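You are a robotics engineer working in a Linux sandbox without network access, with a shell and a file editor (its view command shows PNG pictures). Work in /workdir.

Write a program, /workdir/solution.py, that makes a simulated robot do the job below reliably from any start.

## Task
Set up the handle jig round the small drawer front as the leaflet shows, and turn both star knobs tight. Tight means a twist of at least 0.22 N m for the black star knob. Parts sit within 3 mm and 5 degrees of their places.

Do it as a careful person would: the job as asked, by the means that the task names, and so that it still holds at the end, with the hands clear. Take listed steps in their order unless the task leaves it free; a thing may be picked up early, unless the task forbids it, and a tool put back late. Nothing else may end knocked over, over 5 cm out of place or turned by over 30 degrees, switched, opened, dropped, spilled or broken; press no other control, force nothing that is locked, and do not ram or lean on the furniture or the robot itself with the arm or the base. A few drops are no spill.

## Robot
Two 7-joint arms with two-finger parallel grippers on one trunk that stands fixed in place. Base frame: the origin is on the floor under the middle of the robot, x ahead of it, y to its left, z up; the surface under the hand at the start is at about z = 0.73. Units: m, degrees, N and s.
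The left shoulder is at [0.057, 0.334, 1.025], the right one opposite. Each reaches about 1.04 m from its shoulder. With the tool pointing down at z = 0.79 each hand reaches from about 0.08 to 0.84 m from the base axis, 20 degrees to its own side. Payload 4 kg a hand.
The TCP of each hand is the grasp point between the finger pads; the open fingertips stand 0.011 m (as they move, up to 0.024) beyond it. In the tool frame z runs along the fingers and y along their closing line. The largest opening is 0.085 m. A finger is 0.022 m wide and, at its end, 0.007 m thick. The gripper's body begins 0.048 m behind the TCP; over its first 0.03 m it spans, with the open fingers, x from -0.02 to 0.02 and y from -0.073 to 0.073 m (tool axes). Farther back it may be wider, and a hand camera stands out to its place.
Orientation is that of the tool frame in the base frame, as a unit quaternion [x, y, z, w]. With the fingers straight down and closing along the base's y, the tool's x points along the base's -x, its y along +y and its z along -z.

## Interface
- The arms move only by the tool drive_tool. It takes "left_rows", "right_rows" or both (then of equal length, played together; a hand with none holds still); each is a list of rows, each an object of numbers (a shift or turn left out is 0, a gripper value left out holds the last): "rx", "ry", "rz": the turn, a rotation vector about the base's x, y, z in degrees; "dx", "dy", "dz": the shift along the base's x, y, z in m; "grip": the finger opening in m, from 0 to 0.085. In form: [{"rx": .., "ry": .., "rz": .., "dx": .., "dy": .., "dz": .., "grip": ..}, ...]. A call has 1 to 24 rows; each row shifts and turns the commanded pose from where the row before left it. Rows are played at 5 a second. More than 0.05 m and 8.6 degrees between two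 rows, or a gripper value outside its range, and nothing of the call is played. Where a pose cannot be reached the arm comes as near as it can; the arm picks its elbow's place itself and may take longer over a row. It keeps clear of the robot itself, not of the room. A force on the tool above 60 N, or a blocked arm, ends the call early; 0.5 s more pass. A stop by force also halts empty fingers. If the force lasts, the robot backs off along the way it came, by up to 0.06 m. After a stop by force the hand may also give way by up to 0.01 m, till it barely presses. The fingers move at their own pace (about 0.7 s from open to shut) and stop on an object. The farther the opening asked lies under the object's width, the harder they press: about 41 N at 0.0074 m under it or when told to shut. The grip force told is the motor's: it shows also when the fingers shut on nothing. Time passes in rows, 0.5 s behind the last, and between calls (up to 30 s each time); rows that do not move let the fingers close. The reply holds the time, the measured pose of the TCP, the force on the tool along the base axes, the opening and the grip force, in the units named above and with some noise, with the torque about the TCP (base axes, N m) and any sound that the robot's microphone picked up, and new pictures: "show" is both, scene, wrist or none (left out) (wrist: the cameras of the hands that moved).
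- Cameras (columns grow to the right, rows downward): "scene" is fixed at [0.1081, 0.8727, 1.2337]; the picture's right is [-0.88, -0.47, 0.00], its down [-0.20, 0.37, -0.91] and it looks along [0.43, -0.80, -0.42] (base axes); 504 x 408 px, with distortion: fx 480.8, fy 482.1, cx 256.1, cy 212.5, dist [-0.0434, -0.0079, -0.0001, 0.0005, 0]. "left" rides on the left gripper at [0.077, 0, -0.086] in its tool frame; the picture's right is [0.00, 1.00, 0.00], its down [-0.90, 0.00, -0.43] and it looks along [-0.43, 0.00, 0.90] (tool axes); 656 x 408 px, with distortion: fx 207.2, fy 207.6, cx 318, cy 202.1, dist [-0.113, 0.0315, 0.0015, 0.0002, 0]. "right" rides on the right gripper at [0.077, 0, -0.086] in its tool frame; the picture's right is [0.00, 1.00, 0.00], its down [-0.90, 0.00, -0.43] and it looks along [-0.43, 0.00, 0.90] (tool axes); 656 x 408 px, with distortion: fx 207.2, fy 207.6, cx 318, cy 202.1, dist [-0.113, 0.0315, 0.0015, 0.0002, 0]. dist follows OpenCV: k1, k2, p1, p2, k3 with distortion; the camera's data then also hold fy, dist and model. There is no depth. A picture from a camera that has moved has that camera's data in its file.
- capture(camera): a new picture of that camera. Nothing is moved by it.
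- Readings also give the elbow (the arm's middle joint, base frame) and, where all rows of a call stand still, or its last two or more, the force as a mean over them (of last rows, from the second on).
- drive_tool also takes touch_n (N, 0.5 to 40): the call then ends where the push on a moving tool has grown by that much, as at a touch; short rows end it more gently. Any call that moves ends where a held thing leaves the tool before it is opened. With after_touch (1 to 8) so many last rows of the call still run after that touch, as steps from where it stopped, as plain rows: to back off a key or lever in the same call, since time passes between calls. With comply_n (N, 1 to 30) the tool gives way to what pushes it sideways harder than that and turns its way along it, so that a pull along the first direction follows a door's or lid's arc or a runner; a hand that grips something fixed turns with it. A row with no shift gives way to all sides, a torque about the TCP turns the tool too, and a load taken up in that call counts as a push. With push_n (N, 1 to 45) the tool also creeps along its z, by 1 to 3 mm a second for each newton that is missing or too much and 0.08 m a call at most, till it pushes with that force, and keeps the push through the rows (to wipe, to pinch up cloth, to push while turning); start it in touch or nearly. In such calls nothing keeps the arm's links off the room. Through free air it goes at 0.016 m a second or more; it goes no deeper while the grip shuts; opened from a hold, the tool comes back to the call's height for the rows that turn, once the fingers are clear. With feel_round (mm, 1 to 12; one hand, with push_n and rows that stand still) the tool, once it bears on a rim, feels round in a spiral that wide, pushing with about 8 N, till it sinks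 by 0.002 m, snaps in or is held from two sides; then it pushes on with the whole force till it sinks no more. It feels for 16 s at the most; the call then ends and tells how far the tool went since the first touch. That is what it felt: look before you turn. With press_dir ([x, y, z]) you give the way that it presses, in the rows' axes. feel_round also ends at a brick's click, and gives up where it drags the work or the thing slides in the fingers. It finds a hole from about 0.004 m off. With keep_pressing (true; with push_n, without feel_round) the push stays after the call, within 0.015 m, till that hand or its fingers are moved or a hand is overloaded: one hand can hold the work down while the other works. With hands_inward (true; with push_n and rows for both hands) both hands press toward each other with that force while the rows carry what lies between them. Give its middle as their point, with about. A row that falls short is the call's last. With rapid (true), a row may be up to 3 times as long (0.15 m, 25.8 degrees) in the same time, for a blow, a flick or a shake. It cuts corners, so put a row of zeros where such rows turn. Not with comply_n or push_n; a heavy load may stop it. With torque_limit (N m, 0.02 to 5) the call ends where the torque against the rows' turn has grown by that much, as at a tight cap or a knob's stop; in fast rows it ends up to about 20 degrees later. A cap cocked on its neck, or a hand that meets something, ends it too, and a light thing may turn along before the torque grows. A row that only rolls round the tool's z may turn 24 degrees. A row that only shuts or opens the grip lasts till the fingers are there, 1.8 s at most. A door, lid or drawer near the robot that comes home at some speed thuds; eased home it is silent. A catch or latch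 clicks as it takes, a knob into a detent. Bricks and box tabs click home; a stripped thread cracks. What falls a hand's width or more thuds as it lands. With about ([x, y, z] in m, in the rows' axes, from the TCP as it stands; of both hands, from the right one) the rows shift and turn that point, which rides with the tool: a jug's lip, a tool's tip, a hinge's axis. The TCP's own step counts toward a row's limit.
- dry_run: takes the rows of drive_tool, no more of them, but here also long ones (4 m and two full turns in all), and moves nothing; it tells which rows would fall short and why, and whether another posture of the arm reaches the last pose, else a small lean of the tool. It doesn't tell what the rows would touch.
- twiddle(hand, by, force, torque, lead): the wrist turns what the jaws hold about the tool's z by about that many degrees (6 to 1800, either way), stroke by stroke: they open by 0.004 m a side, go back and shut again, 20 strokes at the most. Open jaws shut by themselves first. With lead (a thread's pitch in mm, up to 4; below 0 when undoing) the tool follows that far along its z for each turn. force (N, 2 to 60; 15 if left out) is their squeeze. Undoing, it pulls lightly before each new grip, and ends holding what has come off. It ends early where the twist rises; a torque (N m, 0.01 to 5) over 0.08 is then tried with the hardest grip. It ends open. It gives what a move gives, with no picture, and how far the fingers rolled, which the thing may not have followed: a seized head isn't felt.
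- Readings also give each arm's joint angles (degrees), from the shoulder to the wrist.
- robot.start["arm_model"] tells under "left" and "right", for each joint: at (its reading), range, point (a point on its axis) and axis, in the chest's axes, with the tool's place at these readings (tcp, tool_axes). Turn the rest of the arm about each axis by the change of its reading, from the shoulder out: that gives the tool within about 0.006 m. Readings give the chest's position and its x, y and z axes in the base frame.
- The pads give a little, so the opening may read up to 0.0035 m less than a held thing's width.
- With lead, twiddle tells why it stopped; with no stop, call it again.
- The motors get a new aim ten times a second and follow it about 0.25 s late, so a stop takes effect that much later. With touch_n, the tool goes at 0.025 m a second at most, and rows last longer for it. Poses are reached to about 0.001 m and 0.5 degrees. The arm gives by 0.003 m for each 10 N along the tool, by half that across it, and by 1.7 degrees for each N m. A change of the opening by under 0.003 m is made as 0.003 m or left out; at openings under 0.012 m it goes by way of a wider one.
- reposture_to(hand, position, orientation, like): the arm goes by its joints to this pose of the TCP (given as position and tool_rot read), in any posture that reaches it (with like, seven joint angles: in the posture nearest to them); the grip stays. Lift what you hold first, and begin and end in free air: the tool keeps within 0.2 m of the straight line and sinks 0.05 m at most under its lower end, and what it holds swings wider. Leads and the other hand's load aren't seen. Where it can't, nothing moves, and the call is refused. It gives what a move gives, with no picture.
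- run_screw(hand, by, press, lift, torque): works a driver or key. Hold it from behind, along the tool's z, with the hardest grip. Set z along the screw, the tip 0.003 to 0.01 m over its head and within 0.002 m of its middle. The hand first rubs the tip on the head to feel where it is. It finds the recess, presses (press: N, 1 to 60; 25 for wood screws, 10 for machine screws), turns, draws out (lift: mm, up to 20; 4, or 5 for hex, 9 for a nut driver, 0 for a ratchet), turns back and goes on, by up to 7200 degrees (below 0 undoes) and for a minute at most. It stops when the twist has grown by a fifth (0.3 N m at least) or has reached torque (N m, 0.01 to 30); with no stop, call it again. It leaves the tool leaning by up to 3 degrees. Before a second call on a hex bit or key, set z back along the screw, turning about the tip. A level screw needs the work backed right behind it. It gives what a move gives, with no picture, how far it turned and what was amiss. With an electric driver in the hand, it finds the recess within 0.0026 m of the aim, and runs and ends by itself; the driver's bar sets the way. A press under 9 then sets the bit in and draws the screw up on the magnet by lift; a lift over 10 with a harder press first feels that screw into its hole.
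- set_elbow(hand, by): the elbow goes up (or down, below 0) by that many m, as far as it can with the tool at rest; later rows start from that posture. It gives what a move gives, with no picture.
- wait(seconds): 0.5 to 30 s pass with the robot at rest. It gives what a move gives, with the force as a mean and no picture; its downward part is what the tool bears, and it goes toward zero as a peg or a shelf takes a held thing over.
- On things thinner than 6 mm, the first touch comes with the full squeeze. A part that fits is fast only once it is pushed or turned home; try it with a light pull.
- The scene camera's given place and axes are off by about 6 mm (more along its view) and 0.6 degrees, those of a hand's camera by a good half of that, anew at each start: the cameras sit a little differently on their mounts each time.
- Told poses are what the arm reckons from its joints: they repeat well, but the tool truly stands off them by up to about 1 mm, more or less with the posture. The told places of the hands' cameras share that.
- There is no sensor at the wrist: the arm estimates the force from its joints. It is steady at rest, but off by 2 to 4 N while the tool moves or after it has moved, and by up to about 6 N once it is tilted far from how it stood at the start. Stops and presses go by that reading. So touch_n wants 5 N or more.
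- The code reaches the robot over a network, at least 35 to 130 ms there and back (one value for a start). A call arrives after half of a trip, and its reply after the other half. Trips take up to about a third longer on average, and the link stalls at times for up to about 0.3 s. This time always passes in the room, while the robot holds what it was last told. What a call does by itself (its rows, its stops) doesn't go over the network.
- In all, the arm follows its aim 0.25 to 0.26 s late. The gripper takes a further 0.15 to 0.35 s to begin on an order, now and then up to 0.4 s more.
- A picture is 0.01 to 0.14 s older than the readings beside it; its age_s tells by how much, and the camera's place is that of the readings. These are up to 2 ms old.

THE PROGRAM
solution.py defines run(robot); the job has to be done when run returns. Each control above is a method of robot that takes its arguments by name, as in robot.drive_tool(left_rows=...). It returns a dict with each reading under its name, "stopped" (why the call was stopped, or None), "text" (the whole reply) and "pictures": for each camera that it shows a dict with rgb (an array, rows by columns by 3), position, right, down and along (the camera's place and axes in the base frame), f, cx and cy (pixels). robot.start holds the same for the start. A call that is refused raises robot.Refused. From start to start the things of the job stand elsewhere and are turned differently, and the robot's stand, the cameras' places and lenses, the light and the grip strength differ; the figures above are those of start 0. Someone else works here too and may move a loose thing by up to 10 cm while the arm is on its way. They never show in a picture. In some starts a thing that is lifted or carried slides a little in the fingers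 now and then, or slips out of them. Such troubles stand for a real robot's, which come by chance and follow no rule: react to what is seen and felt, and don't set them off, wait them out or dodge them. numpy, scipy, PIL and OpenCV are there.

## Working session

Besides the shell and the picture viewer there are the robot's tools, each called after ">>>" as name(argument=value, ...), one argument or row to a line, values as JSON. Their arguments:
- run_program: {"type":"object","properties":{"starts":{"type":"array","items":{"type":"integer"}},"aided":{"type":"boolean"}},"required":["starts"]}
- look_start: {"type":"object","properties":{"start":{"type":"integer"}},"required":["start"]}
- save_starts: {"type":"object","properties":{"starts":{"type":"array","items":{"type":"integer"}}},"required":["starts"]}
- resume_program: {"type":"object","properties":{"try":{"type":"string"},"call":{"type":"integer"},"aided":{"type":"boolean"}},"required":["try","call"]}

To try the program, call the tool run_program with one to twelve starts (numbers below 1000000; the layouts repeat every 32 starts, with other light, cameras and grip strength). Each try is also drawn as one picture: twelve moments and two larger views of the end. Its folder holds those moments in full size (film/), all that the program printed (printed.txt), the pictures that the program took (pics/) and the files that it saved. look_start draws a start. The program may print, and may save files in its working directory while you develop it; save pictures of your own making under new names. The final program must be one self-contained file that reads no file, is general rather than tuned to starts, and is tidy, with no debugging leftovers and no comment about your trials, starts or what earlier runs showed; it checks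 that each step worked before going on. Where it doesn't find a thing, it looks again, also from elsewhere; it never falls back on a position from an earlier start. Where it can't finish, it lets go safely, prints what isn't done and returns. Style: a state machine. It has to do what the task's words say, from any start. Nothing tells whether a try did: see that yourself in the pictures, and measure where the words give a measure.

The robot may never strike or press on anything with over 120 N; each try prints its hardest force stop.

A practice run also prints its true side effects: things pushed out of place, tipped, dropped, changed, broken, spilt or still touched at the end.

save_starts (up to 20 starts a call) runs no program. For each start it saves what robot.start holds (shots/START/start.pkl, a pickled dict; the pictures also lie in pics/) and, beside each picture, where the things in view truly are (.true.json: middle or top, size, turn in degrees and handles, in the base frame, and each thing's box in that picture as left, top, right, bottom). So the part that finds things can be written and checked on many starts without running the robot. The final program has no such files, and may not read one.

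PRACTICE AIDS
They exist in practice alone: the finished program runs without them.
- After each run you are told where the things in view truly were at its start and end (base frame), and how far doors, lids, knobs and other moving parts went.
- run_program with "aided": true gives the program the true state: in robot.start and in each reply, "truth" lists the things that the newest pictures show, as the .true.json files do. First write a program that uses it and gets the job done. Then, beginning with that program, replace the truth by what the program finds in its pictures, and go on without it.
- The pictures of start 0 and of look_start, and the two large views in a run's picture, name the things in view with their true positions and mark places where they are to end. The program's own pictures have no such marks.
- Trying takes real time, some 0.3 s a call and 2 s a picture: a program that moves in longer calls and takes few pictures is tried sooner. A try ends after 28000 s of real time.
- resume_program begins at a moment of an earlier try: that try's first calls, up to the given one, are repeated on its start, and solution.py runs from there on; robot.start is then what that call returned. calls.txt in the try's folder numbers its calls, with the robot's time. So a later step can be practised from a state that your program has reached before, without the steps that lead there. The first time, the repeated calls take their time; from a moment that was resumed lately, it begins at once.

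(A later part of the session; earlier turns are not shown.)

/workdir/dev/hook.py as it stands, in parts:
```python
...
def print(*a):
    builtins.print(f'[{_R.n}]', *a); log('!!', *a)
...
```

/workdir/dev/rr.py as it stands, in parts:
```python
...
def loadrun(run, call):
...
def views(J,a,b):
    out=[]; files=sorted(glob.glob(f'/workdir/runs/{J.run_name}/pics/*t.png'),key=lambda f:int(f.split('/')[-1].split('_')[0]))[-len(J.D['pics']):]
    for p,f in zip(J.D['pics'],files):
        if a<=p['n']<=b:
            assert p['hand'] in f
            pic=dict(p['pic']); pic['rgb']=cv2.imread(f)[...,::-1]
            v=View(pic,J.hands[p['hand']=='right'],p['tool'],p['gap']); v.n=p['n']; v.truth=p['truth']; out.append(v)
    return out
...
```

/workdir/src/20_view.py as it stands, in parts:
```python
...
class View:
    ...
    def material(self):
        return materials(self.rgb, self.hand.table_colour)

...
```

```bash
cd /workdir && awk '/== choose @24/,/== survey @279/' runs/029_start67/log.txt | cut -c1-190 | grep -v plan_route; echo ......; awk '/== choose @5[45]/,/== survey @572/' runs/029_start67/log.txt | cut -c1-190 | grep -v plan_route | tail -32
```

```text
== choose @240 564s
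   plan left brass dog cost 0.52 pick [760.9 250.8 775. ] [-7.4 -1.3 99.7] open 20/36 goal [589.3 154.9 753. ] [-93.3   0.1   0.1] slot True drop 0.0
== approach @240 565s
  241 t443 l 2  [ 379.3  359.8 1019.9] [ 0.  -0.2 90. ] F[ 0.3  0.  -0.1] g36.3 E[  87  341 1445]  
  242 t446 l 12  [761.1 250.4 819.7] [-7.2 -0.9 99.7] F[ 1.   0.7 -0.4] g36.3 E[ 449  320 1185]  
  243 t447 l 1 {'show': 'wrist'} [760.4 251.  819.3] [-7.3 -1.  99.7] F[0.8 0.4 0. ] g36.3 E[ 448  321 1187]  
   > refresh True 0.56 [760.5 248.5 746.8] [ 7.1 -0.   0. ]
   plan left brass dog cost 0.24 pick [760.  250.8 775.1] [ -7.3  -1.6 102.6] open 20/36 goal [589.3 154.9 753. ] [86.7 -0.1 -0.1] slot True drop 0.0
== grasp @243 577s
  244 t448 l 1  [760.4 251.2 819.6] [ -7.4  -1.9 102.6] F[-0.8 -0.5 -0.2] g36.3 E[ 445  321 1195]  
  245 t451 l 12 {'touch_n': 7.0} [759.6 250.8 774.9] [ -7.5  -1.8 102.6] F[ 0.7 -0.1  0.8] g36.3 E[ 452  323 1176]  
  246 t453 l 2  [760.2 250.8 776.2] [ -7.5  -1.8 102.6] F[0.7 0.  1.6] g19.6 E[ 452  323 1176]  
  247 t454 l 7 {'touch_n': 20} [759.8 250.9 805.5] [ -7.5  -1.8 102.6] F[ 0.6  0.8 -1.6] g19.6 E[ 447  323 1190]  
  248 t455 l 1 {'show': 'wrist'} [759.8 250.9 805.4] [ -7.5  -1.8 102.6] F[ 0.3  0.9 -1.7] g19.6 E[ 447  323 1190]  
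   > fit_held brass dog 0.52 moved [-0.3 -0.2 -0.4] [ 0.1 -0.1 -0.1] at [760.1 248.5 775.6] [102.5   0.1  -0.2]
== carry @248 583s
  249 t458 l 9  [589.2 157.  810.8] [-7.5  0.6 86.8] F[ 1.3  0.5 -1.3] g19.6 E[ 363  286 1313]  
== align @249 585s
  250 t458 l 1 {'show': 'wrist'} [589.5 157.4 810.7] [-7.5  0.6 86.8] F[ 0.5  0.5 -1.5] g19.6 E[ 364  286 1313]  
   > fit_held brass dog 0.55 moved [-0.3 -0.3 -0.3] [-0.1 -0.  -0. ] at [588.7 154.7 780.7] [86.7  0.   0.1]
   > locate [589.  155.3 752.8] [-0.2 -0.1  0.1]
== insert @250 587s
  251 t459 l 1  [589.7 157.3 806.8] [-7.4  0.7 86.8] F[ 0.4 -0.2 -1.2] g19.6 E[ 365  286 1311]  
  252 t463 l 14 {'touch_n': 7.0} [590.3 157.2 782.2] [-7.5  0.6 86.8] F[-0.3  0.4  5. ] g19.6 E[ 375  286 1299]  
== release @252 590s
  253 t464 l 2  [590.3 157.3 782.2] [-7.5  0.6 86.8] F[ 0.3  1.  -0.1] g26.9 E[ 376  284 1298]  
  254 t466 l 4  [589.8 157.8 824.2] [-7.5  0.6 86.8] F[ 1.4  0.  -1.3] g26.9 E[ 358  290 1319]  
  255 t466 l 1 {'show': 'wrist'} [589.8 157.7 824. ] [-7.5  0.6 86.8] F[ 1.3 -0.1 -1.5] g26.9 E[ 358  290 1319]  
  256 t467 l 2  [639.9 155.1 847.7] [-7.4  0.9 86.8] F[ 0.5 -0.5 -0.2] g26.9 E[ 378  287 1296]  
  257 t468 l 1 {'show': 'wrist'} [639.7 154.8 847.9] [-7.5  0.6 86.8] F[ 0.2 -0.1  0.1] g26.9 E[ 377  287 1297]  
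   > measure brass dog 0.69 off [ 0.3  0.6 -1.4] [ 0.5  0.  -1.3]
== choose @257 597s
   plan left brass dog cost 5.22 pick [554.6 414.5 757.3] [ 11.8 -36.1  18. ] open 20/30 goal [428.   75.  739.8] [180.  83.   0.] slot False drop 0.0
== approach @257 597s
  258 t474 l 24  [473.1 261.8 840.4] [ 11.6 -36.2  17.8] F[ 1.1 -2.3 -1.7] g26.9 E[ 146   12 1288]  
  259 t477 l 6  [554.2 413.5 801.6] [ 11.7 -36.2  17.9] F[ 1.2 -0.5 -1.4] g26.9 E[ 350   90 1214]  
  260 t478 l 2  [554.2 413.5 801.6] [ 11.7 -36.2  17.9] F[ 1.1 -0.2 -1.1] g29.7 E[ 350   90 1214]  
  261 t479 l 1 {'show': 'wrist'} [554.2 413.6 801.6] [ 11.7 -36.2  17.9] F[ 1.2 -0.3 -1.3] g29.7 E[ 350   90 1214]  
   > refresh True 0.57 [572.5 421.1 739.8] [-161.4   83.     0.7]
   plan left brass dog cost 5.84 pick [550.9 414.2 756.8] [ 11.7 -36.2  17.9] open 20/26 goal [428.   75.  739.8] [100.  83.   0.] slot False drop 0.1
== grasp @261 605s
  262 t480 l 2  [554.5 413.9 801.7] [ 11.7 -36.2  17.9] F[ 0.9 -1.1 -1. ] g25.5 E[ 349   91 1214]  
  263 t481 l 1  [551.2 414.4 801.7] [ 11.8 -36.2  18. ] F[ 0.6 -1.5 -0.4] g25.5 E[ 349   91 1214]  
  264 t484 l 12 {'touch_n': 7.0} [551.3 414.3 756.9] [ 11.7 -36.2  17.9] F[ 0.1 -0.6 -1.2] g25.5 E[ 374   84 1159]  
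  265 t485 l 2  [551.3 414.3 756.9] [ 11.7 -36.2  17.9] F[ 0.1 -0.6 -0.8] g20.0 E[ 374   84 1159]  
  266 t487 l 7 {'touch_n': 20} [550.7 414.3 787.2] [ 11.7 -36.2  17.9] F[ 1.1 -2.4 -2.6] g20.0 E[ 359   87 1195]  
  267 t488 l 1 {'show': 'wrist'} [550.8 414.4 787.1] [ 11.7 -36.2  17.9] F[ 0.9 -2.2 -2.7] g20.0 E[ 359   87 1195]  
   > fit_held brass dog 0.57 moved [ 0.2  0.7 -1.3] [-0.   0.1  0. ] at [572.1 421.9 768.7] [-162.3   82.9   -0.2]
== carry @267 611s
  268 t494 l 24  [500.9 289.8 950.6] [ -7.4 -24.7 120.7] F[ 0.7  0.8 -1.4] g20.0 E[ 203   86 1337]  
  269 t499 l 23  [441.4 148.7 950.1] [ -30.   -11.1 -121.9] F[ 0.6 -0.4  0.4] g20.0 E[ 271    8 1195]  left hand out of reach, approached as far as the arm can: row 22 (row 22: joint 6, 7 at
== recover @269 620s
  270 t501 l wait {'seconds': 1.5} [441.4 148.6 949.9] [ -29.8  -11.3 -121.3] F[ 1.7 -0.6  0.8] g20.0 E[ 271    8 1194]  
  271 t502 l 8  [440.7 147.5 948.8] [ -29.8  -11.3 -121.3] F[1.5 0.5 0.8] g20.0 E[ 270    7 1194]  left hand out of reach, approached as far as the arm can: row 1 (row 1: joint 6, 7 at its e
  272 t503 l 8  [438.7 146.5 946.5] [ -30.1  -11.1 -121.3] F[ 1.6  0.8 -0.8] g20.0 E[ 270    6 1194]  left hand out of reach, approached as far as the arm can: row 1 (row 1: joint 6, 7 at it
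  273 t503 l 8  [437.4 146.4 944.2] [ -30.5  -11.1 -120.7] F[0.7 0.9 0.3] g20.0 E[ 271    7 1192]  left hand out of reach, approached as far as the arm can: row 1 (row 1: joint 6, 7 at its e
  274 t504 l 7  [435.3 146.5 941.5] [ -30.6  -11.1 -120. ] F[1.  0.5 0.2] g20.0 E[ 272    8 1193]  left hand out of reach, approached as far as the arm can: row 1 (row 1: joint 6, 7 at its e
  275 t505 l 11  [435.3 146.5 941.3] [ -30.6  -11.1 -120. ] F[0.7 0.6 0.6] g20.0 E[ 272    8 1193]  left hand out of reach, approached as far as the arm can: row 1 (row 1: joint 6, 7 at its 
  276 t510 l 24 {'touch_n': 7.0} [435.6 146.5 844.8] [ -30.6  -11.1 -120. ] F[-0.5  0.9  0.5] g20.0 E[ 278   29 1223]  
  277 t516 l 24 {'touch_n': 7.0} [435.7 146.3 760. ] [ -30.8  -11.2 -120. ] F[1.4 0.1 1.5] g20.0 E[ 319   23 1149] stopped in row 24 (left hand): the force on the tool changed by as much as 
  278 t517 l 2  [436.  146.2 760.8] [ -30.6  -10.9 -119.9] F[ 2.2 -0.2  2.2] g32.0 E[ 319   22 1149]  
  279 t518 l 4  [435.4 146.9 805. ] [ -30.6  -10.9 -119.9] F[ 1.5 -0.5 -1. ] g31.5 E[ 299   27 1192]  
!! The brass dog was not held as it should be.
== survey @279 632s
......
== choose @557 1110s
   plan left spacer block cost 0.44 pick [ 553.1 -141.2  758.2] [-0.   0.  -2.4] open 32/48 goal [589.1 -65.3 763.2] [90.  -0.1 -0.1] slot True drop 0.0
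== approach @557 1111s
  558 t1056 l 2  [539.9  59.7 859.7] [-0.1 -0.1 89.8] F[ 1.   0.3 -0.1] g48.3 E[ 318  211 1335]  
  559 t1059 l 14  [ 551.6 -140.1  802.1] [-0.1  0.2 -2.3] F[ 0.8  0.6 -0.8] g48.3 E[ 377  108 1190]  
  560 t1060 l 1 {'show': 'wrist'} [ 551.9 -139.7  802.5] [-0.2  0.3 -2.1] F[ 0.9  0.9 -0.9] g48.3 E[ 377  107 1190]  
   > refresh True 0.73 [ 552.8 -140.4  739.6] [-1. -0. -0.]
   plan left spacer block cost 0.29 pick [ 552.8 -140.4  758.3] [-0. -0. -1.] open 32/48 goal [589.5 -64.9 763.2] [-90.    0.1   0.1] slot True drop 0.0
== grasp @560 1114s
  561 t1061 l 1  [ 552.5 -140.7  803.7] [ 0.2 -0.  -0.8] F[ 1.4  0.6 -1.2] g48.3 E[ 375  104 1191]  
  562 t1064 l 12 {'touch_n': 7.0} [ 552.2 -140.4  757.3] [ 0.3 -0.  -0.8] F[ 0.9 -1.4  0.7] g48.3 E[ 382  101 1170]  
  563 t1066 l 2  [ 552.3 -140.4  757.3] [ 0.3 -0.  -0.8] F[ 0.7 -1.4  1. ] g32.0 E[ 382  101 1170]  
  564 t1067 l 7 {'touch_n': 20} [ 552.8 -140.3  787.9] [ 0.2 -0.  -0.8] F[ 0.6  0.1 -0.8] g32.0 E[ 377  104 1184]  
  565 t1068 l 1 {'show': 'wrist'} [ 552.6 -139.8  787.3] [ 0.3 -0.  -0.8] F[ 0.3  0.2 -0.8] g32.0 E[ 378  104 1184]  
   > fit_held spacer block 0.69 moved [ 0.2  0.3 -0.5] [-0.   0.   0.3] at [ 553.4 -139.4  769. ] [179.5  -0.   -0.3]
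== carry @565 1122s
  566 t1072 l 15  [590.6 -65.8 833.8] [ 0.1 -0.2 89.8] F[ 0.3 -1.4  0.1] g32.0 E[ 366  133 1237]  
== align @566 1125s
  567 t1072 l 1 {'show': 'wrist'} [590.4 -66.1 833.3] [ 0.2 -0.2 89.7] F[ 0.3 -1.3  0.3] g32.0 E[ 367  134 1236]  
   > fit_held spacer block 0.30 moved [ 0.2  0.1 -0.3] [ 0.  -0.   0.4] at [590.3 -65.1 814.7] [-89.6   0.1   0.2]
== recover @567 1127s
  568 t1075 l wait {'seconds': 1.5} [590.4 -66.1 833.3] [ 0.2 -0.2 89.7] F[ 0.1 -1.3  0.1] g32.0 E[ 367  134 1236]  
  569 t1078 l 14  [417.8   0.3 788.1] [-0.3  0.1 -0.7] F[1.2 0.3 0.8] g32.0 E[ 339  211 1317]  
  570 t1080 l 15 {'touch_n': 7.0} [418.7   0.2 765.6] [-0.3  0.1 -0.7] F[-0.5 -0.7  0.8] g32.0 E[ 347  203 1305] stopped in row 8 (left hand): the force on the tool changed by as much as was
  571 t1081 l 2  [418.7   0.3 765.5] [-0.3  0.1 -0.7] F[-0.4 -0.6  0. ] g44.4 E[ 347  203 1305]  
  572 t1083 l 4  [418.2   0.1 811.1] [-0.3  0.1 -0.7] F[-0.1 -0.6 -2.2] g44.4 E[ 331  220 1328]  
!! The spacer block was not held as it should be.
== survey @572 1135s
```

```bash
cd /workdir && grep -A12 "REFUSED" runs/029_start67/log.txt | cut -c1-150 | grep -v "^     " ; grep -A3 "== survey @282" runs/029_start67/log.txt | cut -c1-150; grep -B12 "^!! The spacer" runs/029_start65/log.txt | grep "   >" | cut -c1-150; grep -h "fit_held\|> measure" runs/029*/log.txt runs/022*/log.txt | awk '{k=$2" "$3" "$4; for(i=4;i<7;i++) if($i ~ /^-?[01]\.[0-9][0-9]$/){ if(i==4) k=$2" "$3; s=$i; break}; print k, s}' | sort -k1,3 | python -c "
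import sys,collections
d=collections.defaultdict(list)
for l in sys.stdin:
    *k,s=l.split(); d[' '.join(k)].append(float(s))
for k,v in d.items(): v=sorted(v); print(k,len(v),v[:7],'median',v[len(v)//2])"
cat > /tmp/t8.py <<'EOF'
exec(open('/workdir/dev/why.py').read())
J=loadrun('029_start67',560); V=views(J,567,567); J2=loadrun('029_start65',230); V+=views(J2,238,240)
top=np.hstack([v.rgb[60:330,170:470] for v in V]); bot=np.hstack([np.dstack([v.material['brown'][60:330,170:470]]*3) for v in V])
cv2.imwrite('v/o.png',cv2.resize(np.vstack([top,bot]),None,fx=1.5,fy=1.5)[...,::-1])
EOF
python /tmp/t8.py
```

```text
  REFUSED reposture_to it found no way there; nothing moved
!! A move was refused: it found no way there; nothing moved
== survey @282 637s
  283 t542 l reposture_to  [ 380.   360.5 1019.8] [ 0.   0.2 89.8] F[ 0.6 -1.2 -0.8] g85.1 E[  90  335 1444]  
  284 t543 l 3  [ 389.6  298.4 1019.9] [-0.1 -0.1 70.2] F[ 1.1  1.  -0.5] g85.1 E[  98  332 1443]  
  285 t544 l 1 {'show': 'wrist'} [ 390.2  299.1 1020.1] [-0.1 -0.1 70.2] F[ 0.5  0.9 -0.9] g85.1 E[  98  333 1444]  
   > plan_route 5 z830
   > measure spacer block 0.22 off [-0.2 -1.4  0.9] [-0.3 -0.  -4. ]
fit_held black bush 51 [0.25, 0.31, 0.35, 0.4, 0.42, 0.43, 0.43] median 0.49
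fit_held brass dog 198 [0.31, 0.44, 0.47, 0.49, 0.51, 0.51, 0.52] median 0.6
fit_held drawer front 47 [0.48, 0.53, 0.53, 0.54, 0.54, 0.55, 0.55] median 0.62
fit_held fence 48 [0.46, 0.47, 0.5, 0.52, 0.52, 0.52, 0.54] median 0.64
fit_held guide bar 46 [0.51, 0.52, 0.52, 0.53, 0.54, 0.55, 0.55] median 0.59
fit_held silver bush 95 [0.35, 0.35, 0.47, 0.48, 0.5, 0.56, 0.56] median 0.64
fit_held spacer block 97 [0.3, 0.54, 0.56, 0.56, 0.56, 0.57, 0.57] median 0.68
fit_held star knob 94 [0.37, 0.38, 0.39, 0.5, 0.52, 0.59, 0.59] median 0.72
fit_held washer 92 [0.48, 0.48, 0.5, 0.53, 0.54, 0.55, 0.55] median 0.7
measure black bush 24 [0.08, 0.57, 0.61, 0.62, 0.63, 0.64, 0.64] median 0.67
measure brass dog 202 [0.08, 0.09, 0.09, 0.09, 0.09, 0.09, 0.09] median 0.13
measure drawer front 26 [0.11, 0.12, 0.12, 0.54, 0.54, 0.54, 0.58] median 0.6
measure fence 24 [0.51, 0.55, 0.55, 0.57, 0.58, 0.58, 0.61] median 0.66
measure guide bar 23 [0.66, 0.68, 0.68, 0.69, 0.7, 0.7, 0.7] median 0.71
measure silver bush 46 [0.73, 0.75, 0.77, 0.77, 0.77, 0.78, 0.78] median 0.82
measure spacer block 53 [0.06, 0.08, 0.1, 0.12, 0.15, 0.22, 0.3] median 0.63
measure star knob 46 [0.58, 0.62, 0.64, 0.65, 0.67, 0.72, 0.72] median 0.77
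measure washer 46 [0.65, 0.66, 0.67, 0.68, 0.69, 0.71, 0.71] median 0.81
```

View /workdir/v/o.png

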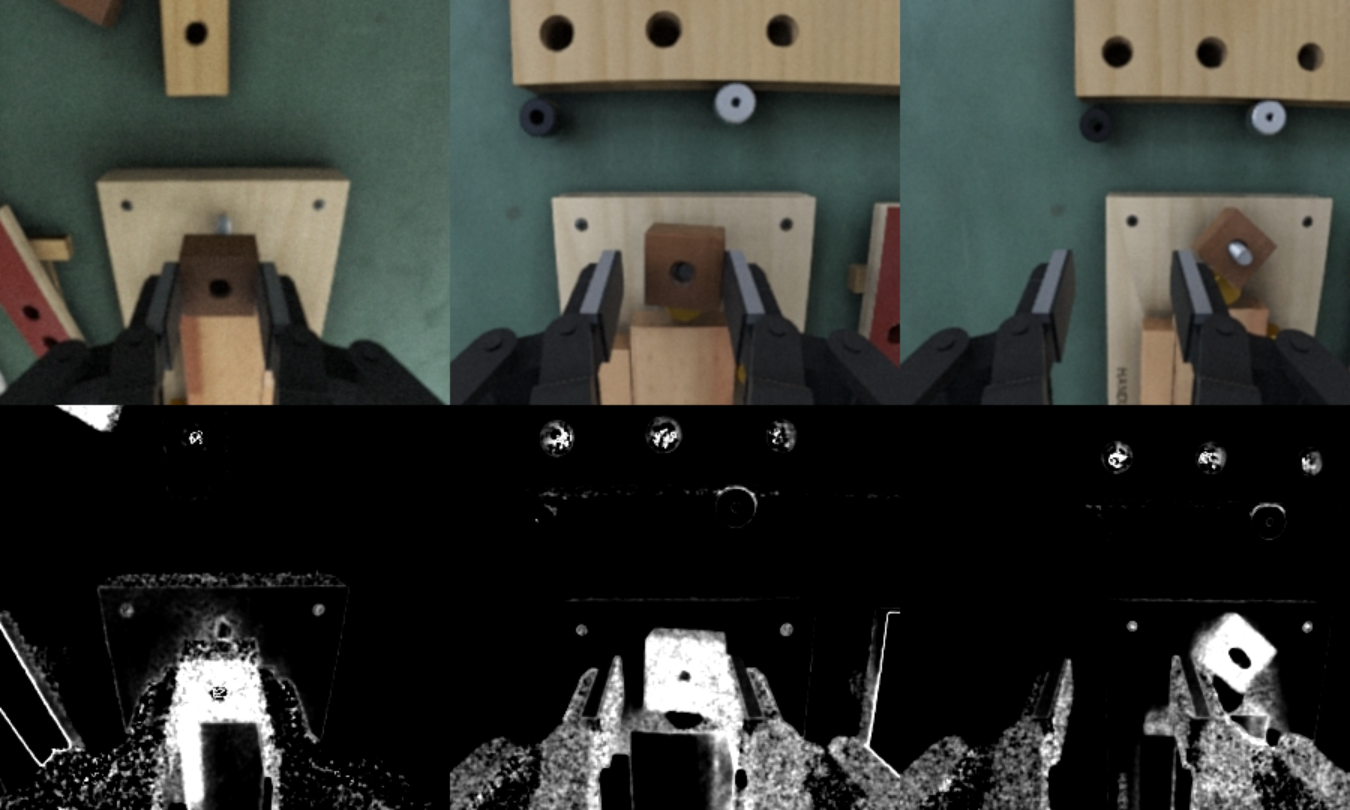

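```bash
cd /workdir && awk '/== choose @22[0-9]/,/== survey @240/' runs/029_start65/log.txt | cut -c1-200 | grep -v plan_route | tail -24;  awk '/== survey @240/,/== choose @37/' runs/029_start65/log.txt | cut -c1-170 | grep -v "^  [0-9]* t\|plan_route" | head -40; cat > /tmp/t8.py <<'EOF'
exec(open('/workdir/dev/why.py').read())
J=loadrun('029_start65',230)
for v in views(J,228,244): print(v.n,[(t['centre'],t['yaw'],t['tilt']) for t in v.truth if 'spacer' in t['name']])
EOF
python /tmp/t8.py
```

```text
  227 t400 r 12 {'touch_n': 7.0} [ 455.5 -174.2  758.1] [ 11.2  10.  -48.4] F[-0.4  1.6  0.5] g48.5 E[ 363 -335 1316]  
  228 t402 r 2  [ 455.6 -174.2  758.4] [ 11.    9.9 -48.4] F[-0.4  1.6  0.5] g32.0 E[ 362 -334 1317]  
  229 t404 r 7 {'touch_n': 20} [ 455.7 -174.6  788.4] [ 11.    9.9 -48.4] F[-0.8  1.  -1.4] g32.0 E[ 345 -339 1335]  
  230 t405 r 1 {'show': 'wrist'} [ 455.5 -174.6  788.2] [ 11.    9.9 -48.4] F[-0.7  0.9 -1.6] g32.0 E[ 345 -339 1334]  
   > fit_held spacer block 0.63 moved [-0.6 -0.6  0.1] [0.1 0.1 0.1] at [ 453.7 -171.6  769.5] [-48.3  -0.1  -0.1]
== carry @230 550s
  231 t408 r 13  [589.2 181.1 836.5] [ 14.8   0.2 -89.7] F[-1.1 -0.7 -0.7] g32.0 E[ 361 -101 1209]  
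== align @231 555s
  232 t409 r 1 {'show': 'wrist'} [589.2 180.8 836.5] [ 14.8   0.2 -89.7] F[-1.  -1.1 -1.2] g32.0 E[ 361 -101 1209]  
   > fit_held spacer block 0.62 moved [-0.4 -1.1  0. ] [ 0. -0. -0.] at [589.6 184.4 817.9] [-89.6  -0.1  -0.1]
   > locate [590.2 184.7 764. ] [ 0.1 -0.1 -0. ]
== insert @232 556s
  233 t410 r 1  [590.4 181.4 832.3] [ 14.9   0.1 -90.2] F[ 0.2  0.  -1.3] g32.0 E[ 362 -100 1207]  
  234 t412 r 24 {'touch_n': 7.0} [590.1 181.5 823.8] [ 14.9   0.1 -90.2] F[-0.8  0.5 -0.6] g32.0 E[ 363  -98 1202] stopped in row 7 (right hand): the force on the tool changed by as much as was asked;
  235 t432 r 2 {'push_n': 12, 'feel_round': 5, 'press_dir': [0, 0, -1]} [588.3 179.9 781.6] [ 15.8  -0.2 -90.3] F[ 7.7 -1.7  4.8] g32.0 E[ 369 -102 1194]  
== release @235 581s
  236 t434 r 2  [588.4 179.8 781.6] [ 15.9  -0.2 -90.4] F[-0.9 -0.5 -2.6] g39.6 E[ 371 -101 1194]  
  237 t435 r 4  [583.7 180.6 818.9] [ 15.5   0.4 -90.2] F[ 5.6 -1.6 -2.1] g40.9 E[ 363 -104 1209]  
  238 t436 r 1 {'show': 'wrist'} [583.7 180.7 819.2] [ 15.5   0.4 -90.2] F[ 5.5 -1.7 -1.7] g40.9 E[ 363 -104 1209]  
  239 t437 r 3  [528.6 183.1 844.2] [ 15.6   0.6 -90. ] F[-0.4 -0.1 -0.5] g39.6 E[ 331 -111 1259]  
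  240 t438 r 1 {'show': 'wrist'} [528.9 183.4 844.2] [ 15.6   0.8 -89.9] F[-0.8  0.1 -0.2] g39.6 E[ 331 -111 1259]  
   > measure spacer block 0.22 off [-0.2 -1.4  0.9] [-0.3 -0.  -4. ]
!! The spacer block is not seen to sit in its place.
== survey @240 589s
== survey @240 589s
   > measure spacer block 0.30 off [0.4 0.6 1.9] [-0.   0.2  1.2]
     base 0.83 [590.1  60.1 742.4] [ 0.1 -0.1 -0. ]
     rack 0.81 [629.8 325.4 742. ] [90.  0.  0.]
     fence stand 0.70 [ 602.9 -209.5  739.2] [0.  2.1 0.1]
     guide bar 0.63 [724.9  60.6 746.7] [-0.  0. -0.]
     star knob 0.81 [ 722.2 -337.3  740.5] [20.3 -0.   0. ]
     star knob 0.79 [ 799.1 -177.7  740.5] [3.4 0.  0. ]
     washer 0.77 [734.9 355.6 766. ] [ 0.1 -0.   0. ]
     washer 0.77 [734.8 295.5 766. ] [-0.1 -0.   0. ]
     silver bush 0.87 [473.6 398.2 741.5] [-0.  0. -0.]
     silver bush 0.85 [617.  259.1 741.5] [-0. -0. -0.]
     black bush 0.63 [511.9 253.2 741.5] [-3.5 -0.   0. ]
     spacer block 0.65 [590.2 185.6 775.4] [-131.3   -3.4    6.4]
== choose @336 815s
   plan left spacer block cost 0.55 pick [589.4 187.8 794. ] [-6.8 -2.5 48.9] open 32/48 goal [589.9 185.1 763.9] [-89.9  -0.    0.1] slot True drop 0.0
== approach @336 816s
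   > refresh True 0.66 [590.1 186.1 775.4] [-131.1   -3.4    6.4]
   plan left spacer block cost 0.49 pick [589.3 188.3 794. ] [-6.8 -2.6 49.1] open 32/48 goal [589.6 185.6 763.9] [-89.9  -0.    0.1] slot True drop 0.0
== grasp @339 831s
   > fit_held spacer block 0.69 moved [ 0.   0.5 -0.3] [-0.   0.  -0.2] at [590.2 186.7 805.7] [-131.1   -3.4    6.4]
== carry @344 838s
== align @345 840s
   > fit_held spacer block 0.72 moved [-0.5 -0.3  1.1] [ 0. -0.  0.] at [588.5 184.8 817.5] [-90.   -0.    0.2]
   > locate [589.9 185.2 763.7] [ 0.  -0.1 -0. ]
== insert @346 841s
== release @349 850s
   > measure spacer block 0.62 off [ 0.8 -0.3 -0.3] [0.5 0.4 0.4]
== choose @354 854s
   plan left guide bar cost 0.28 pick [724.9  62.8 764.7] [-7.5  0.  90. ] open 40/56 goal [589.8  60.1 779.2] [-180.     0.1    0. ] slot True drop 0.0
== approach @354 854s
   > refresh True 0.76 [724.8  60.3 746.6] [ 0.1 -0.  -0. ]
   plan left guide bar cost 0.27 pick [724.8  62.6 764.5] [-7.5 -0.  90.1] open 40/56 goal [589.6  59.9 779. ] [ 0.  -0.1 -0. ] slot True drop 0.0
== grasp @357 859s
   > fit_held guide bar 0.56 moved [-0.7  0.1 -0. ] [-0.1 -0.1 -0.3] at [723.9  60.4 776.5] [ 0.1 -0.1 -0.2]
== carry @362 866s
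== align @363 868s
   > fit_held guide bar 0.54 moved [ 0.2  1.2 -1. ] [ 0.1 -0.   0. ] at [589.5  60.9 812.4] [ 0.1 -0.1 -0. ]
   > locate [590.   60.5 779.1] [ 0.  -0.1 -0. ]
== insert @364 870s
230 [([0.453, -0.171, 0.769], 132.0, 0), ([0.59, -0.064, 0.763], -90.0, 0)]
232 [([0.59, 0.185, 0.818], 90.0, 0)]
238 [([0.59, 0.186, 0.792], 88.0, 8)]
240 [([0.59, 0.185, 0.776], 49.0, 8)]
244 [([0.59, 0.185, 0.776], 49.0, 8)]
```

```bash
cd /workdir && grep "^  234 " runs/029_start65/log.txt; grep -h "feel_round" runs/02*/log.txt | wc -l; grep -h -A4 "feel_round" runs/02[2-9]*/log.txt | grep "^  [0-9]" | cut -c1-150 | head -40; cat > solution.py <<'EOF'
def run(robot):
    def show(r):
        print(r['right_position'], r['right_contact_force'], r['stopped'], '|', [l for l in r['text'].split('\n') if not l.startswith(('left', 'right_', 'chest', 't:'))])
    show(robot.drive_tool(right_rows=[{}] * 2, push_n=12, feel_round=5, press_dir=[0, 0, -1]))
    show(robot.drive_tool(right_rows=[{'grip': 0.039}] * 2))
    show(robot.drive_tool(right_rows=[{'dz': 0.001}] * 2))
    show(robot.drive_tool(right_rows=[{'dz': 0.001}] * 2))
    show(robot.drive_tool(right_rows=[{'dz': 0.01}] * 2))
EOF
```

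```text
  234 t412 r 24 {'touch_n': 7.0} [590.1 181.5 823.8] [ 14.9   0.1 -90.2] F[-0.8  0.5 -0.6] g32.0 E[ 363  -98 1202] stopped in row 7 (right hand): the force on the tool changed by as much as was asked; the commanded pose now lies on the row's line, as far along as the tool got 
63
  113 t230 l 2 {'push_n': 12, 'feel_round': 5, 'press_dir': [0, 0, -1]} [627.2  15.5 780.9] [-0.9 -2.2 19.5] F[-0.6  0.1  1.1] g20.1 E[ 381  166 1242]
  114 t231 l 2  [627.2  15.5 780.9] [-0.9 -2.2 19.5] F[-0.5  0.1  1.1] g26.7 E[ 381  166 1242]  
  115 t233 l 4  [626.9  15.7 825.3] [-0.9 -2.2 19.5] F[-0.9  0.1  0.5] g26.7 E[ 369  173 1260]  
  116 t234 l 1 {'show': 'wrist'} [627.1  15.5 825.4] [-0.9 -2.2 19.5] F[-0.8  0.3  0.5] g26.7 E[ 370  173 1261]  
  262 t500 l 2 {'push_n': 12, 'feel_round': 5, 'press_dir': [0, 0, -1]} [589.8  13.2 796.6] [-14.9   0.2  90. ] F[ 5.3 -2.9  6.7] g40.0 E[ 363  197 12
  263 t502 l 2  [589.7  13.3 796.5] [-14.9   0.2  90. ] F[0.6 1.  0.8] g47.6 E[ 363  197 1285]  
  264 t503 l 4  [585.1  17.4 836.1] [-14.5   0.7  90.6] F[ 0.2  2.2 -1.1] g47.6 E[ 346  203 1305]  
  265 t504 l 1 {'show': 'wrist'} [584.9  17.4 835.7] [-14.5   0.7  90.6] F[ 0.2  2.1 -1. ] g47.6 E[ 346  203 1305]  
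  342 t611 r 2 {'push_n': 12, 'feel_round': 5, 'press_dir': [0, 0, -1]} [590.6 -62.6 782.2] [ -7.4  -0.  -90.5] F[-0.6  1.4  0.8] g31.9 E[ 371 -172 12
  343 t612 r 2  [590.7 -62.6 782.2] [ -7.3   0.  -90.5] F[-0.2  1.7  0.4] g38.8 E[ 371 -172 1258]  
  344 t614 r 4  [590.8 -62.4 827. ] [ -7.3  -0.1 -90.5] F[ 0.4  1.4 -1.4] g38.8 E[ 360 -179 1279]  
  345 t614 r 1 {'show': 'wrist'} [590.8 -62.4 827.1] [ -7.3   0.  -90.5] F[ 0.4  1.4 -1.5] g38.8 E[ 360 -179 1279]  
  414 t731 l 2 {'push_n': 12, 'feel_round': 5, 'press_dir': [0, 0, -1]} [590.3  -4.6 811.9] [ -3.3  -6.9 154.9] F[0.1 1.3 0.9] g20.7 E[ 319  133 1291]
  415 t732 l 2  [590.3  -4.5 811.8] [ -3.3  -6.9 154.9] F[0.4 1.1 0.6] g27.9 E[ 319  133 1291]  
  416 t734 l 4  [590.3  -4.7 857. ] [ -3.4  -7.  154.9] F[ 1.1 -0.1 -1.3] g27.9 E[ 306  144 1310]  
  417 t734 l 1 {'show': 'wrist'} [590.4  -4.7 856.5] [ -3.3  -6.9 154.9] F[ 1.1 -0.2 -1.4] g27.9 E[ 306  144 1310]  
  218 t393 l 2 {'push_n': 12, 'feel_round': 5, 'press_dir': [0, 0, -1]} [588.8 187.4 782.4] [-0.2 -0.1 89.8] F[ 0.2  1.  -0.3] g32.0 E[ 358  225 1303]
  219 t395 l 2  [588.7 187.4 782.4] [-0.2 -0.8 89.8] F[ 0.5  0.1 -0.6] g39.2 E[ 356  224 1305]  
  220 t396 l 4  [589.2 187.4 826.7] [-0.2 -0.4 89.9] F[-0.8  0.4 -2.5] g39.2 E[ 339  230 1324]  
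  221 t397 l 1 {'show': 'wrist'} [589.5 187.3 827.2] [-0.2 -0.5 89.9] F[-0.4  0.2 -2. ] g39.2 E[ 337  230 1325]  
  258 t463 l 2 {'push_n': 12, 'feel_round': 5, 'press_dir': [0, 0, -1]} [590.   64.1 796.5] [-6.8 -0.  90.4] F[-0.9 -0.4 -0.6] g40.0 E[ 355  191 1292]
  259 t464 l 2  [589.9  64.1 796.5] [-6.8 -0.  90.4] F[-0.6  0.4 -1.1] g46.8 E[ 355  191 1292]  
  260 t465 l 4  [590.4  64.1 841.5] [-6.8 -0.  90.4] F[ 1.4 -0.1 -2.1] g46.8 E[ 338  200 1311]  
  261 t466 l 1 {'show': 'wrist'} [590.4  64.  841.1] [-6.8 -0.  90.4] F[ 1.6 -0.1 -2. ] g46.8 E[ 340  200 1311]  
  131 t257 r 2 {'push_n': 12, 'feel_round': 5, 'press_dir': [0, 0, -1]} [626.6   5.3 780. ] [  0.7  -1.7 -55.5] F[-0.9 -1.1  0. ] g19.6 E[ 398 -179 12
  132 t259 r 2  [626.6   5.3 780. ] [  0.7  -1.7 -55.5] F[-0.7 -1.2  0.1] g26.9 E[ 398 -179 1224]  
  133 t260 r 4  [626.3   5.4 824.9] [  0.7  -1.7 -55.4] F[ 0.1 -0.6 -0.6] g26.9 E[ 388 -185 1244]  
  134 t261 r 1 {'show': 'wrist'} [626.4   5.1 824.4] [  0.7  -1.7 -55.5] F[ 0.  -0.6 -0.6] g26.9 E[ 389 -184 1243]  
  297 t550 l 2 {'push_n': 12, 'feel_round': 5, 'press_dir': [0, 0, -1]} [587.6 124.1 811. ] [ -0.5  -1.6 131.3] F[1.2 0.3 0. ] g20.7 E[ 332  180 1309]
  298 t551 l 2  [587.6 124.1 811. ] [ -0.5  -1.6 131.2] F[ 0.7  0.2 -0.4] g28.0 E[ 333  181 1308]  
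  299 t552 l 4  [587.6 124.6 856.4] [ -0.5  -1.7 131.2] F[-1.1 -0.5 -1.1] g28.0 E[ 316  188 1327]  
  300 t553 l 1 {'show': 'wrist'} [587.6 124.5 856.1] [ -0.5  -1.6 131.2] F[-1.1 -0.6 -1. ] g28.0 E[ 316  188 1327]  
  315 t592 l 2 {'push_n': 12, 'feel_round': 5, 'press_dir': [0, 0, -1]} [590.   -4.4 811.2] [  0.2  -0.2 130.2] F[3.9 1.1 3.9] g19.9 E[ 336  118 1261]
  316 t594 l 2  [590.   -4.4 811.2] [  0.2  -0.2 130.3] F[ 2.2 -0.2  0.2] g27.2 E[ 336  118 1261]  
  317 t595 l 4  [587.9  -5.  853.3] [  0.1  -0.  130.2] F[ 1.3 -1.3 -0.3] g27.2 E[ 327  125 1278]  
  318 t596 l 1 {'show': 'wrist'} [587.9  -5.3 852.6] [  0.2   0.2 130.2] F[ 1.3 -0.7 -0.1] g27.2 E[ 326  124 1278]  
  115 t231 l 2 {'push_n': 12, 'feel_round': 5, 'press_dir': [0, 0, -1]} [627.4  65.6 781.3] [-0.4 -2.2 70. ] F[2.9 1.9 0.5] g19.9 E[ 371  174 1260] st
  116 t232 l 2  [627.4  65.6 781.3] [-0.4 -2.2 70. ] F[2.6 1.2 0.2] g26.9 E[ 371  174 1260]  
  117 t234 l 4  [627.5  65.5 826.3] [-0.4 -2.4 70. ] F[0.6 0.  1.1] g26.9 E[ 360  182 1280]  
  118 t235 l 1 {'show': 'wrist'} [627.5  65.5 825.8] [-0.4 -2.2 70. ] F[0.7 0.  1.1] g26.9 E[ 360  182 1280]  
```

>>> resume_program(
  try="029_start65",
  call=234,
  aided=true,
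)

```text
start 65: the program ran to its end; ended at 437 s after 5 calls; force stops 0; side effects: jig spacer1 is still touched; picture: runs/040_start65/film.png
truly, at the start (base frame, m): brass dog middle [0.429, 0.306, 0.747], turned 155.0 degrees; brass dog middle [0.432, 0.108, 0.747], turned 30.0 degrees; brass dog middle [0.391, 0.378, 0.747], turned -42.0 degrees; brass dog middle [0.443, 0.171, 0.747], turned 6.0 degrees; silver drill bush middle [0.474, 0.398, 0.741], turned -49.0 degrees; silver drill bush middle [0.617, 0.259, 0.741], turned 6.0 degrees; black drill bush middle [0.512, 0.253, 0.741], turned -110.0 degrees; small drawer front middle [0.389, -0.257, 0.739], turned 178.0 degrees; dowelled fence middle [0.472, -0.047, 0.746], turned 89.0 degrees; red guide bar middle [0.725, 0.06, 0.746], turned -90.0 degrees; spacer block middle [0.454, -0.17, 0.739], turned 132.0 degrees; thick washer middle [0.735, 0.355, 0.766], turned -90.0 degrees; spacer block middle [0.722, -0.188, 0.739], turned -118.0 degrees; thick washer middle [0.735, 0.295, 0.766], turned -90.0 degrees; black star knob middle [0.798, -0.178, 0.74], turned 110.0 degrees; black star knob middle [0.721, -0.338, 0.74], turned -160.0 degrees
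truly, at the end (base frame, m): brass dog middle [0.629, 0.005, 0.753], turned 137.0 degrees; brass dog middle [0.629, 0.115, 0.753], turned 39.0 degrees; brass dog middle [0.59, -0.036, 0.753], turned -84.0 degrees; brass dog middle [0.59, 0.156, 0.753], turned 33.0 degrees; silver drill bush middle [0.474, 0.398, 0.741], turned -49.0 degrees; silver drill bush middle [0.617, 0.259, 0.741], turned 6.0 degrees; black drill bush middle [0.512, 0.253, 0.741], turned -110.0 degrees; small drawer front middle [0.589, 0.06, 0.763], turned -90.0 degrees; dowelled fence middle [0.551, 0.06, 0.756], turned 90.0 degrees; red guide bar middle [0.725, 0.06, 0.746], turned -90.0 degrees; spacer block middle [0.589, 0.185, 0.776], turned 90.0 degrees; thick washer middle [0.735, 0.355, 0.766], turned -90.0 degrees; spacer block middle [0.59, -0.064, 0.763], turned -90.0 degrees; thick washer middle [0.735, 0.295, 0.766], turned -90.0 degrees; black star knob middle [0.798, -0.178, 0.74], turned 110.0 degrees; black star knob middle [0.721, -0.338, 0.74], turned -160.0 degrees
[0.5883, 0.1796, 0.782] [5.9, -2.6, 5.6] None | ["right joints allow a turn about the tool's z of: [250.0, -140.0]", 'the right tool went since the first touch: [-0.0017, -0.0018, -0.0003]']
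[0.5884, 0.1795, 0.7819] [-0.2, -0.5, -2.2] None | ["right joints allow a turn about the tool's z of: [250.0, -130.0]"]
[0.5846, 0.1805, 0.7787] [2.1, -1.3, 2.4] None | ["right joints allow a turn about the tool's z of: [250.0, -140.0]"]
[0.5845, 0.1805, 0.7791] [3.1, 0.2, -0.7] None | ["right joints allow a turn about the tool's z of: [250.0, -140.0]"]
[0.5843, 0.1797, 0.7974] [4.8, -0.4, -2.9] None | ["right joints allow a turn about the tool's z of: [250.0, -130.0]"]
```

```bash
cd /workdir && ls && wc -l src/*.py && cat build.sh && cat src/50_hand.py
```

```text
build.sh
dev
pics
runs
shots
solution.py
src
start0
v
   73 src/10_geometry.py
  165 src/15_kit.py
  126 src/20_view.py
  168 src/30_fit.py
  255 src/40_find.py
  167 src/45_bench.py
  144 src/50_hand.py
  316 src/60_plan.py
  441 src/70_job.py
 1855 total
#!/bin/bash
# usage: build.sh [final] | build.sh dev [RUN_DIR CALL STATE] 
cd /workdir
cat src/[0-9]*.py > solution.py
if [ "$1" = dev ]; then
  cat dev/hook.py >> solution.py
  if [ -n "$2" ]; then
    python - "$2" "$3" "$4" >> solution.py <<'PY'
import sys,pickle,base64
d=pickle.load(open(f'runs/{sys.argv[1]}/dev.pkl','rb'))['states']; n=int(sys.argv[2])
k=[k for k in d if k[0]==n][-1]
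print('RESUME =',(n,sys.argv[3] or k[1],base64.b85encode(d[k])))
PY
  fi
fi
if [ "$1" = dev ] && [ -n "$INJ" ]; then echo "_INJ.update($INJ); MOST_SETBACKS = 60" >> solution.py; fi
python -c "import ast;ast.parse(open('solution.py').read())" && wc solution.py


# ---------------------------------------------------------------------------------------------- arms

UPPER_ARM, FOREARM, WRIST_TO_TCP = 0.421, 0.314, 0.3095
ELBOW_REACH = {'left': 0.6, 'right': 0.46}
OPEN = 0.085
TWIST, THREAD_PITCH = 0.35, 1.25


def wrist_of(T):
    return T[..., :3, 3] - WRIST_TO_TCP * T[..., :3, 2]


class Hand:
    """One arm: its readings and the moves that it makes.

    aim: the pose that the tool has been told to hold; balked: tool poses at which it has failed;
    mount: the correction to its camera's pose; offset: what brings its readings into line with the other arm's.
    """

    def __init__(self, robot, name):
        self.robot, self.name = robot, name
        self.side = 1 if name == 'left' else -1
        self.shoulder = np.array([0.06, 0.33 * self.side, 1.025])
        self.home = tool_pose([0.38, 0.36 * self.side, 1.02], 90 * self.side)
        self.mount, self.offset, self.calibrated, self.table_colour = np.eye(4), np.zeros(3), False, None
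        self.reply, self.balked = robot.start, []
        self.aim = self.tool

    def reading(self, name):
        return np.array(self.reply[f'{self.name}_{name}'], float)

    @property
    def tool(self):
        return pose(self.reading('position') + self.offset, Rotation.from_quat(self.reading('tool_rot')).as_matrix())

    @property
    def gap(self):
        return float(self.reading('finger_gap'))

    def forearm(self, T):
        """The way that the forearm points at tool poses, with the elbow as high as it goes."""
        span = wrist_of(T) - self.shoulder
        length, line = np.linalg.norm(span, axis=-1, keepdims=True), unit(span)
        cosine = np.clip((length ** 2 + FOREARM ** 2 - UPPER_ARM ** 2) / (2 * length * FOREARM), -1, 1)
        return line * cosine - unit(UP - line * line[..., 2:]) * np.sqrt(1 - cosine ** 2)

    def roll(self, T):
        """How far the wrist is rolled from its stop (0..360) at tool poses."""
        hinge = np.cross(self.forearm(T), T[..., :3, 2])
        return self.side * np.degrees(np.arctan2(-np.sum(hinge * T[..., :3, 0], -1), np.sum(hinge * T[..., :3, 1], -1))) % 360

    def elbow_room(self, T):
        """How much farther out to the side the raised elbow may go at tool poses."""
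        return ELBOW_REACH[self.name] - self.side * (wrist_of(T) - FOREARM * self.forearm(T))[..., 1]

    def ease(self, T):
        """Above zero where the arm reaches a tool pose, clear of the other at its home; one or more if in comfort."""
        length = np.linalg.norm(wrist_of(T) - self.shoulder, axis=-1)
        bend, roll = angle_between(self.forearm(T), T[..., :3, 2]), self.roll(T)
        apart = np.minimum(*(np.linalg.norm(point[..., :2] - self.home[:2, 3] * [1, -1], axis=-1)
                             for point in (T[..., :3, 3], wrist_of(T))))
        return np.min([(0.729 - length) / 0.03, (length - 0.27) / 0.03, (bend - 16) / 15, (112 - bend) / 10,
                       (roll - 18) / 20, (342 - roll) / 20, (apart - 0.22) / 0.05, (self.elbow_room(T) - 0.04) / 0.03], axis=0)

    def line(self, start, end, step):
        """Tool poses from one pose to another, turning the way round that keeps the wrist off its stop."""
        first, last = tool_angles(start), tool_angles(end)
        short = (last[2] - first[2] + 180) % 360 - 180
        ways = []
        for turn in (short, short - 360 * np.sign(short)):
            change = np.r_[(last - first)[:2], turn]
            count = int(max(1, np.ceil(np.linalg.norm(end[:3, 3] - start[:3, 3]) / step),
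                            np.ceil((np.linalg.norm(change[:2]) + abs(turn)) / 7.0)))
            share = np.arange(count + 1)[:, None] / count
            lean, yaw = (Rotation.from_rotvec((first + share * change) * part, degrees=True) for part in (1 - UP, UP))
            way = np.tile(np.eye(4), (count + 1, 1, 1))
            way[:, :3, 3] = start[:3, 3] + share * (end[:3, 3] - start[:3, 3])
            way[:, :3, :3] = (lean * yaw).as_matrix() @ FINGERS_DOWN
            if np.abs(np.diff(self.roll(way))).max() < 180:
                return list(way[1:])
            ways.append(way)
        return list(ways[0][1:])

    def lines(self, stops, step):
        return [T for start, end in zip(stops, stops[1:]) if not np.allclose(start, end, atol=1e-5)
                for T in self.line(start, end, step)]

    def call(self, control, **arguments):
        self.reply = getattr(self.robot, control)(hand=self.name, **arguments)
        self.aim = self.tool

    def drive(self, way, grip=None, **options):
        """Plays tool poses as the rows of one call. False if it was stopped or fell short."""
        rows = []
        for last, T in zip([self.aim, *way], way):
            turn = Rotation.from_matrix(T[:3, :3] @ last[:3, :3].T).as_rotvec(degrees=True)
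            row = dict(zip(('dx', 'dy', 'dz', 'rx', 'ry', 'rz'), np.r_[T[:3, 3] - last[:3, 3], turn].tolist()))
            rows.append(row if grip is None else dict(row, grip=float(grip)))
        self.reply = self.robot.drive_tool(**{f'{self.name}_rows': rows}, **options)
        tool, end = self.tool, way[-1]
        arrived = not self.reply['stopped'] and np.linalg.norm((tool - end)[:3, 3]) < 0.006 and turn_between(tool, end) < 3
        # The tool trembles round its aim, so one reading says little about where the aim truly is.
        self.aim = between(end, tool, 0.2) if arrived and 'push_n' not in options else tool
        return arrived

    def move(self, *stops, step=0.04, **options):
        """Goes through poses along straight lines, minding the elbow on the way. False if it did not get there."""
        way = self.lines([self.aim, *stops], step) or [self.aim]
        while way:
            leaning = np.cumsum([angle_between(a[:3, 2], b[:3, 2]) + 0.2 * turn_between(a, b) for a, b in zip([self.aim, *way], way)])
            safe = max(self.elbow_swing(), 0) + 0.005 * leaning < self.elbow_room(np.array(way))
            count = int(np.clip(np.sum(np.cumprod(safe | (leaning < 3))), 2, 24))
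            stretch, way = way[:count], way[count:]
            if not self.drive(stretch, **options):
                return False
            if leaning[len(stretch) - 1] > 3 and self.elbow_swing() > np.clip(self.elbow_room(self.tool) - 0.075, 0.02, 0.08):
                self.call('set_elbow', by=0.2)
        return True

    def elbow_swing(self):
        """How far the elbow has swung out to the side from its highest place, toward where it could meet the room."""
        return self.side * self.reading('elbow')[1] + self.elbow_room(self.tool) - ELBOW_REACH[self.name]

    def rise(self, height, step=0.015, **options):
        return self.move(shifted(self.aim, height * UP), step=step, **options)

    def set_fingers(self, gap):
        self.drive([self.aim] * 2, grip=gap)

    def screw(self):
        """Turns a knob clockwise for a while. True once it resists with the twist that counts as tight."""
        self.call('twiddle', by=900, force=15, torque=TWIST, lead=THREAD_PITCH)
        return 'rose to the torque' in self.reply['text']

    def look(self):
        self.drive([self.aim], show='wrist')
        return View(self.reply['pictures'][self.name], self, shifted(self.tool, -self.offset), self.gap)

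    def reposture(self, T):
        """Goes to a pose by the joints, with the elbow up and the wrist unflipped."""
        self.call('reposture_to', position=T[:3, 3].tolist(), orientation=Rotation.from_matrix(T[:3, :3]).as_quat().tolist(),
                  like=[0, 25, 0, 95, 0, 60, 90])
```

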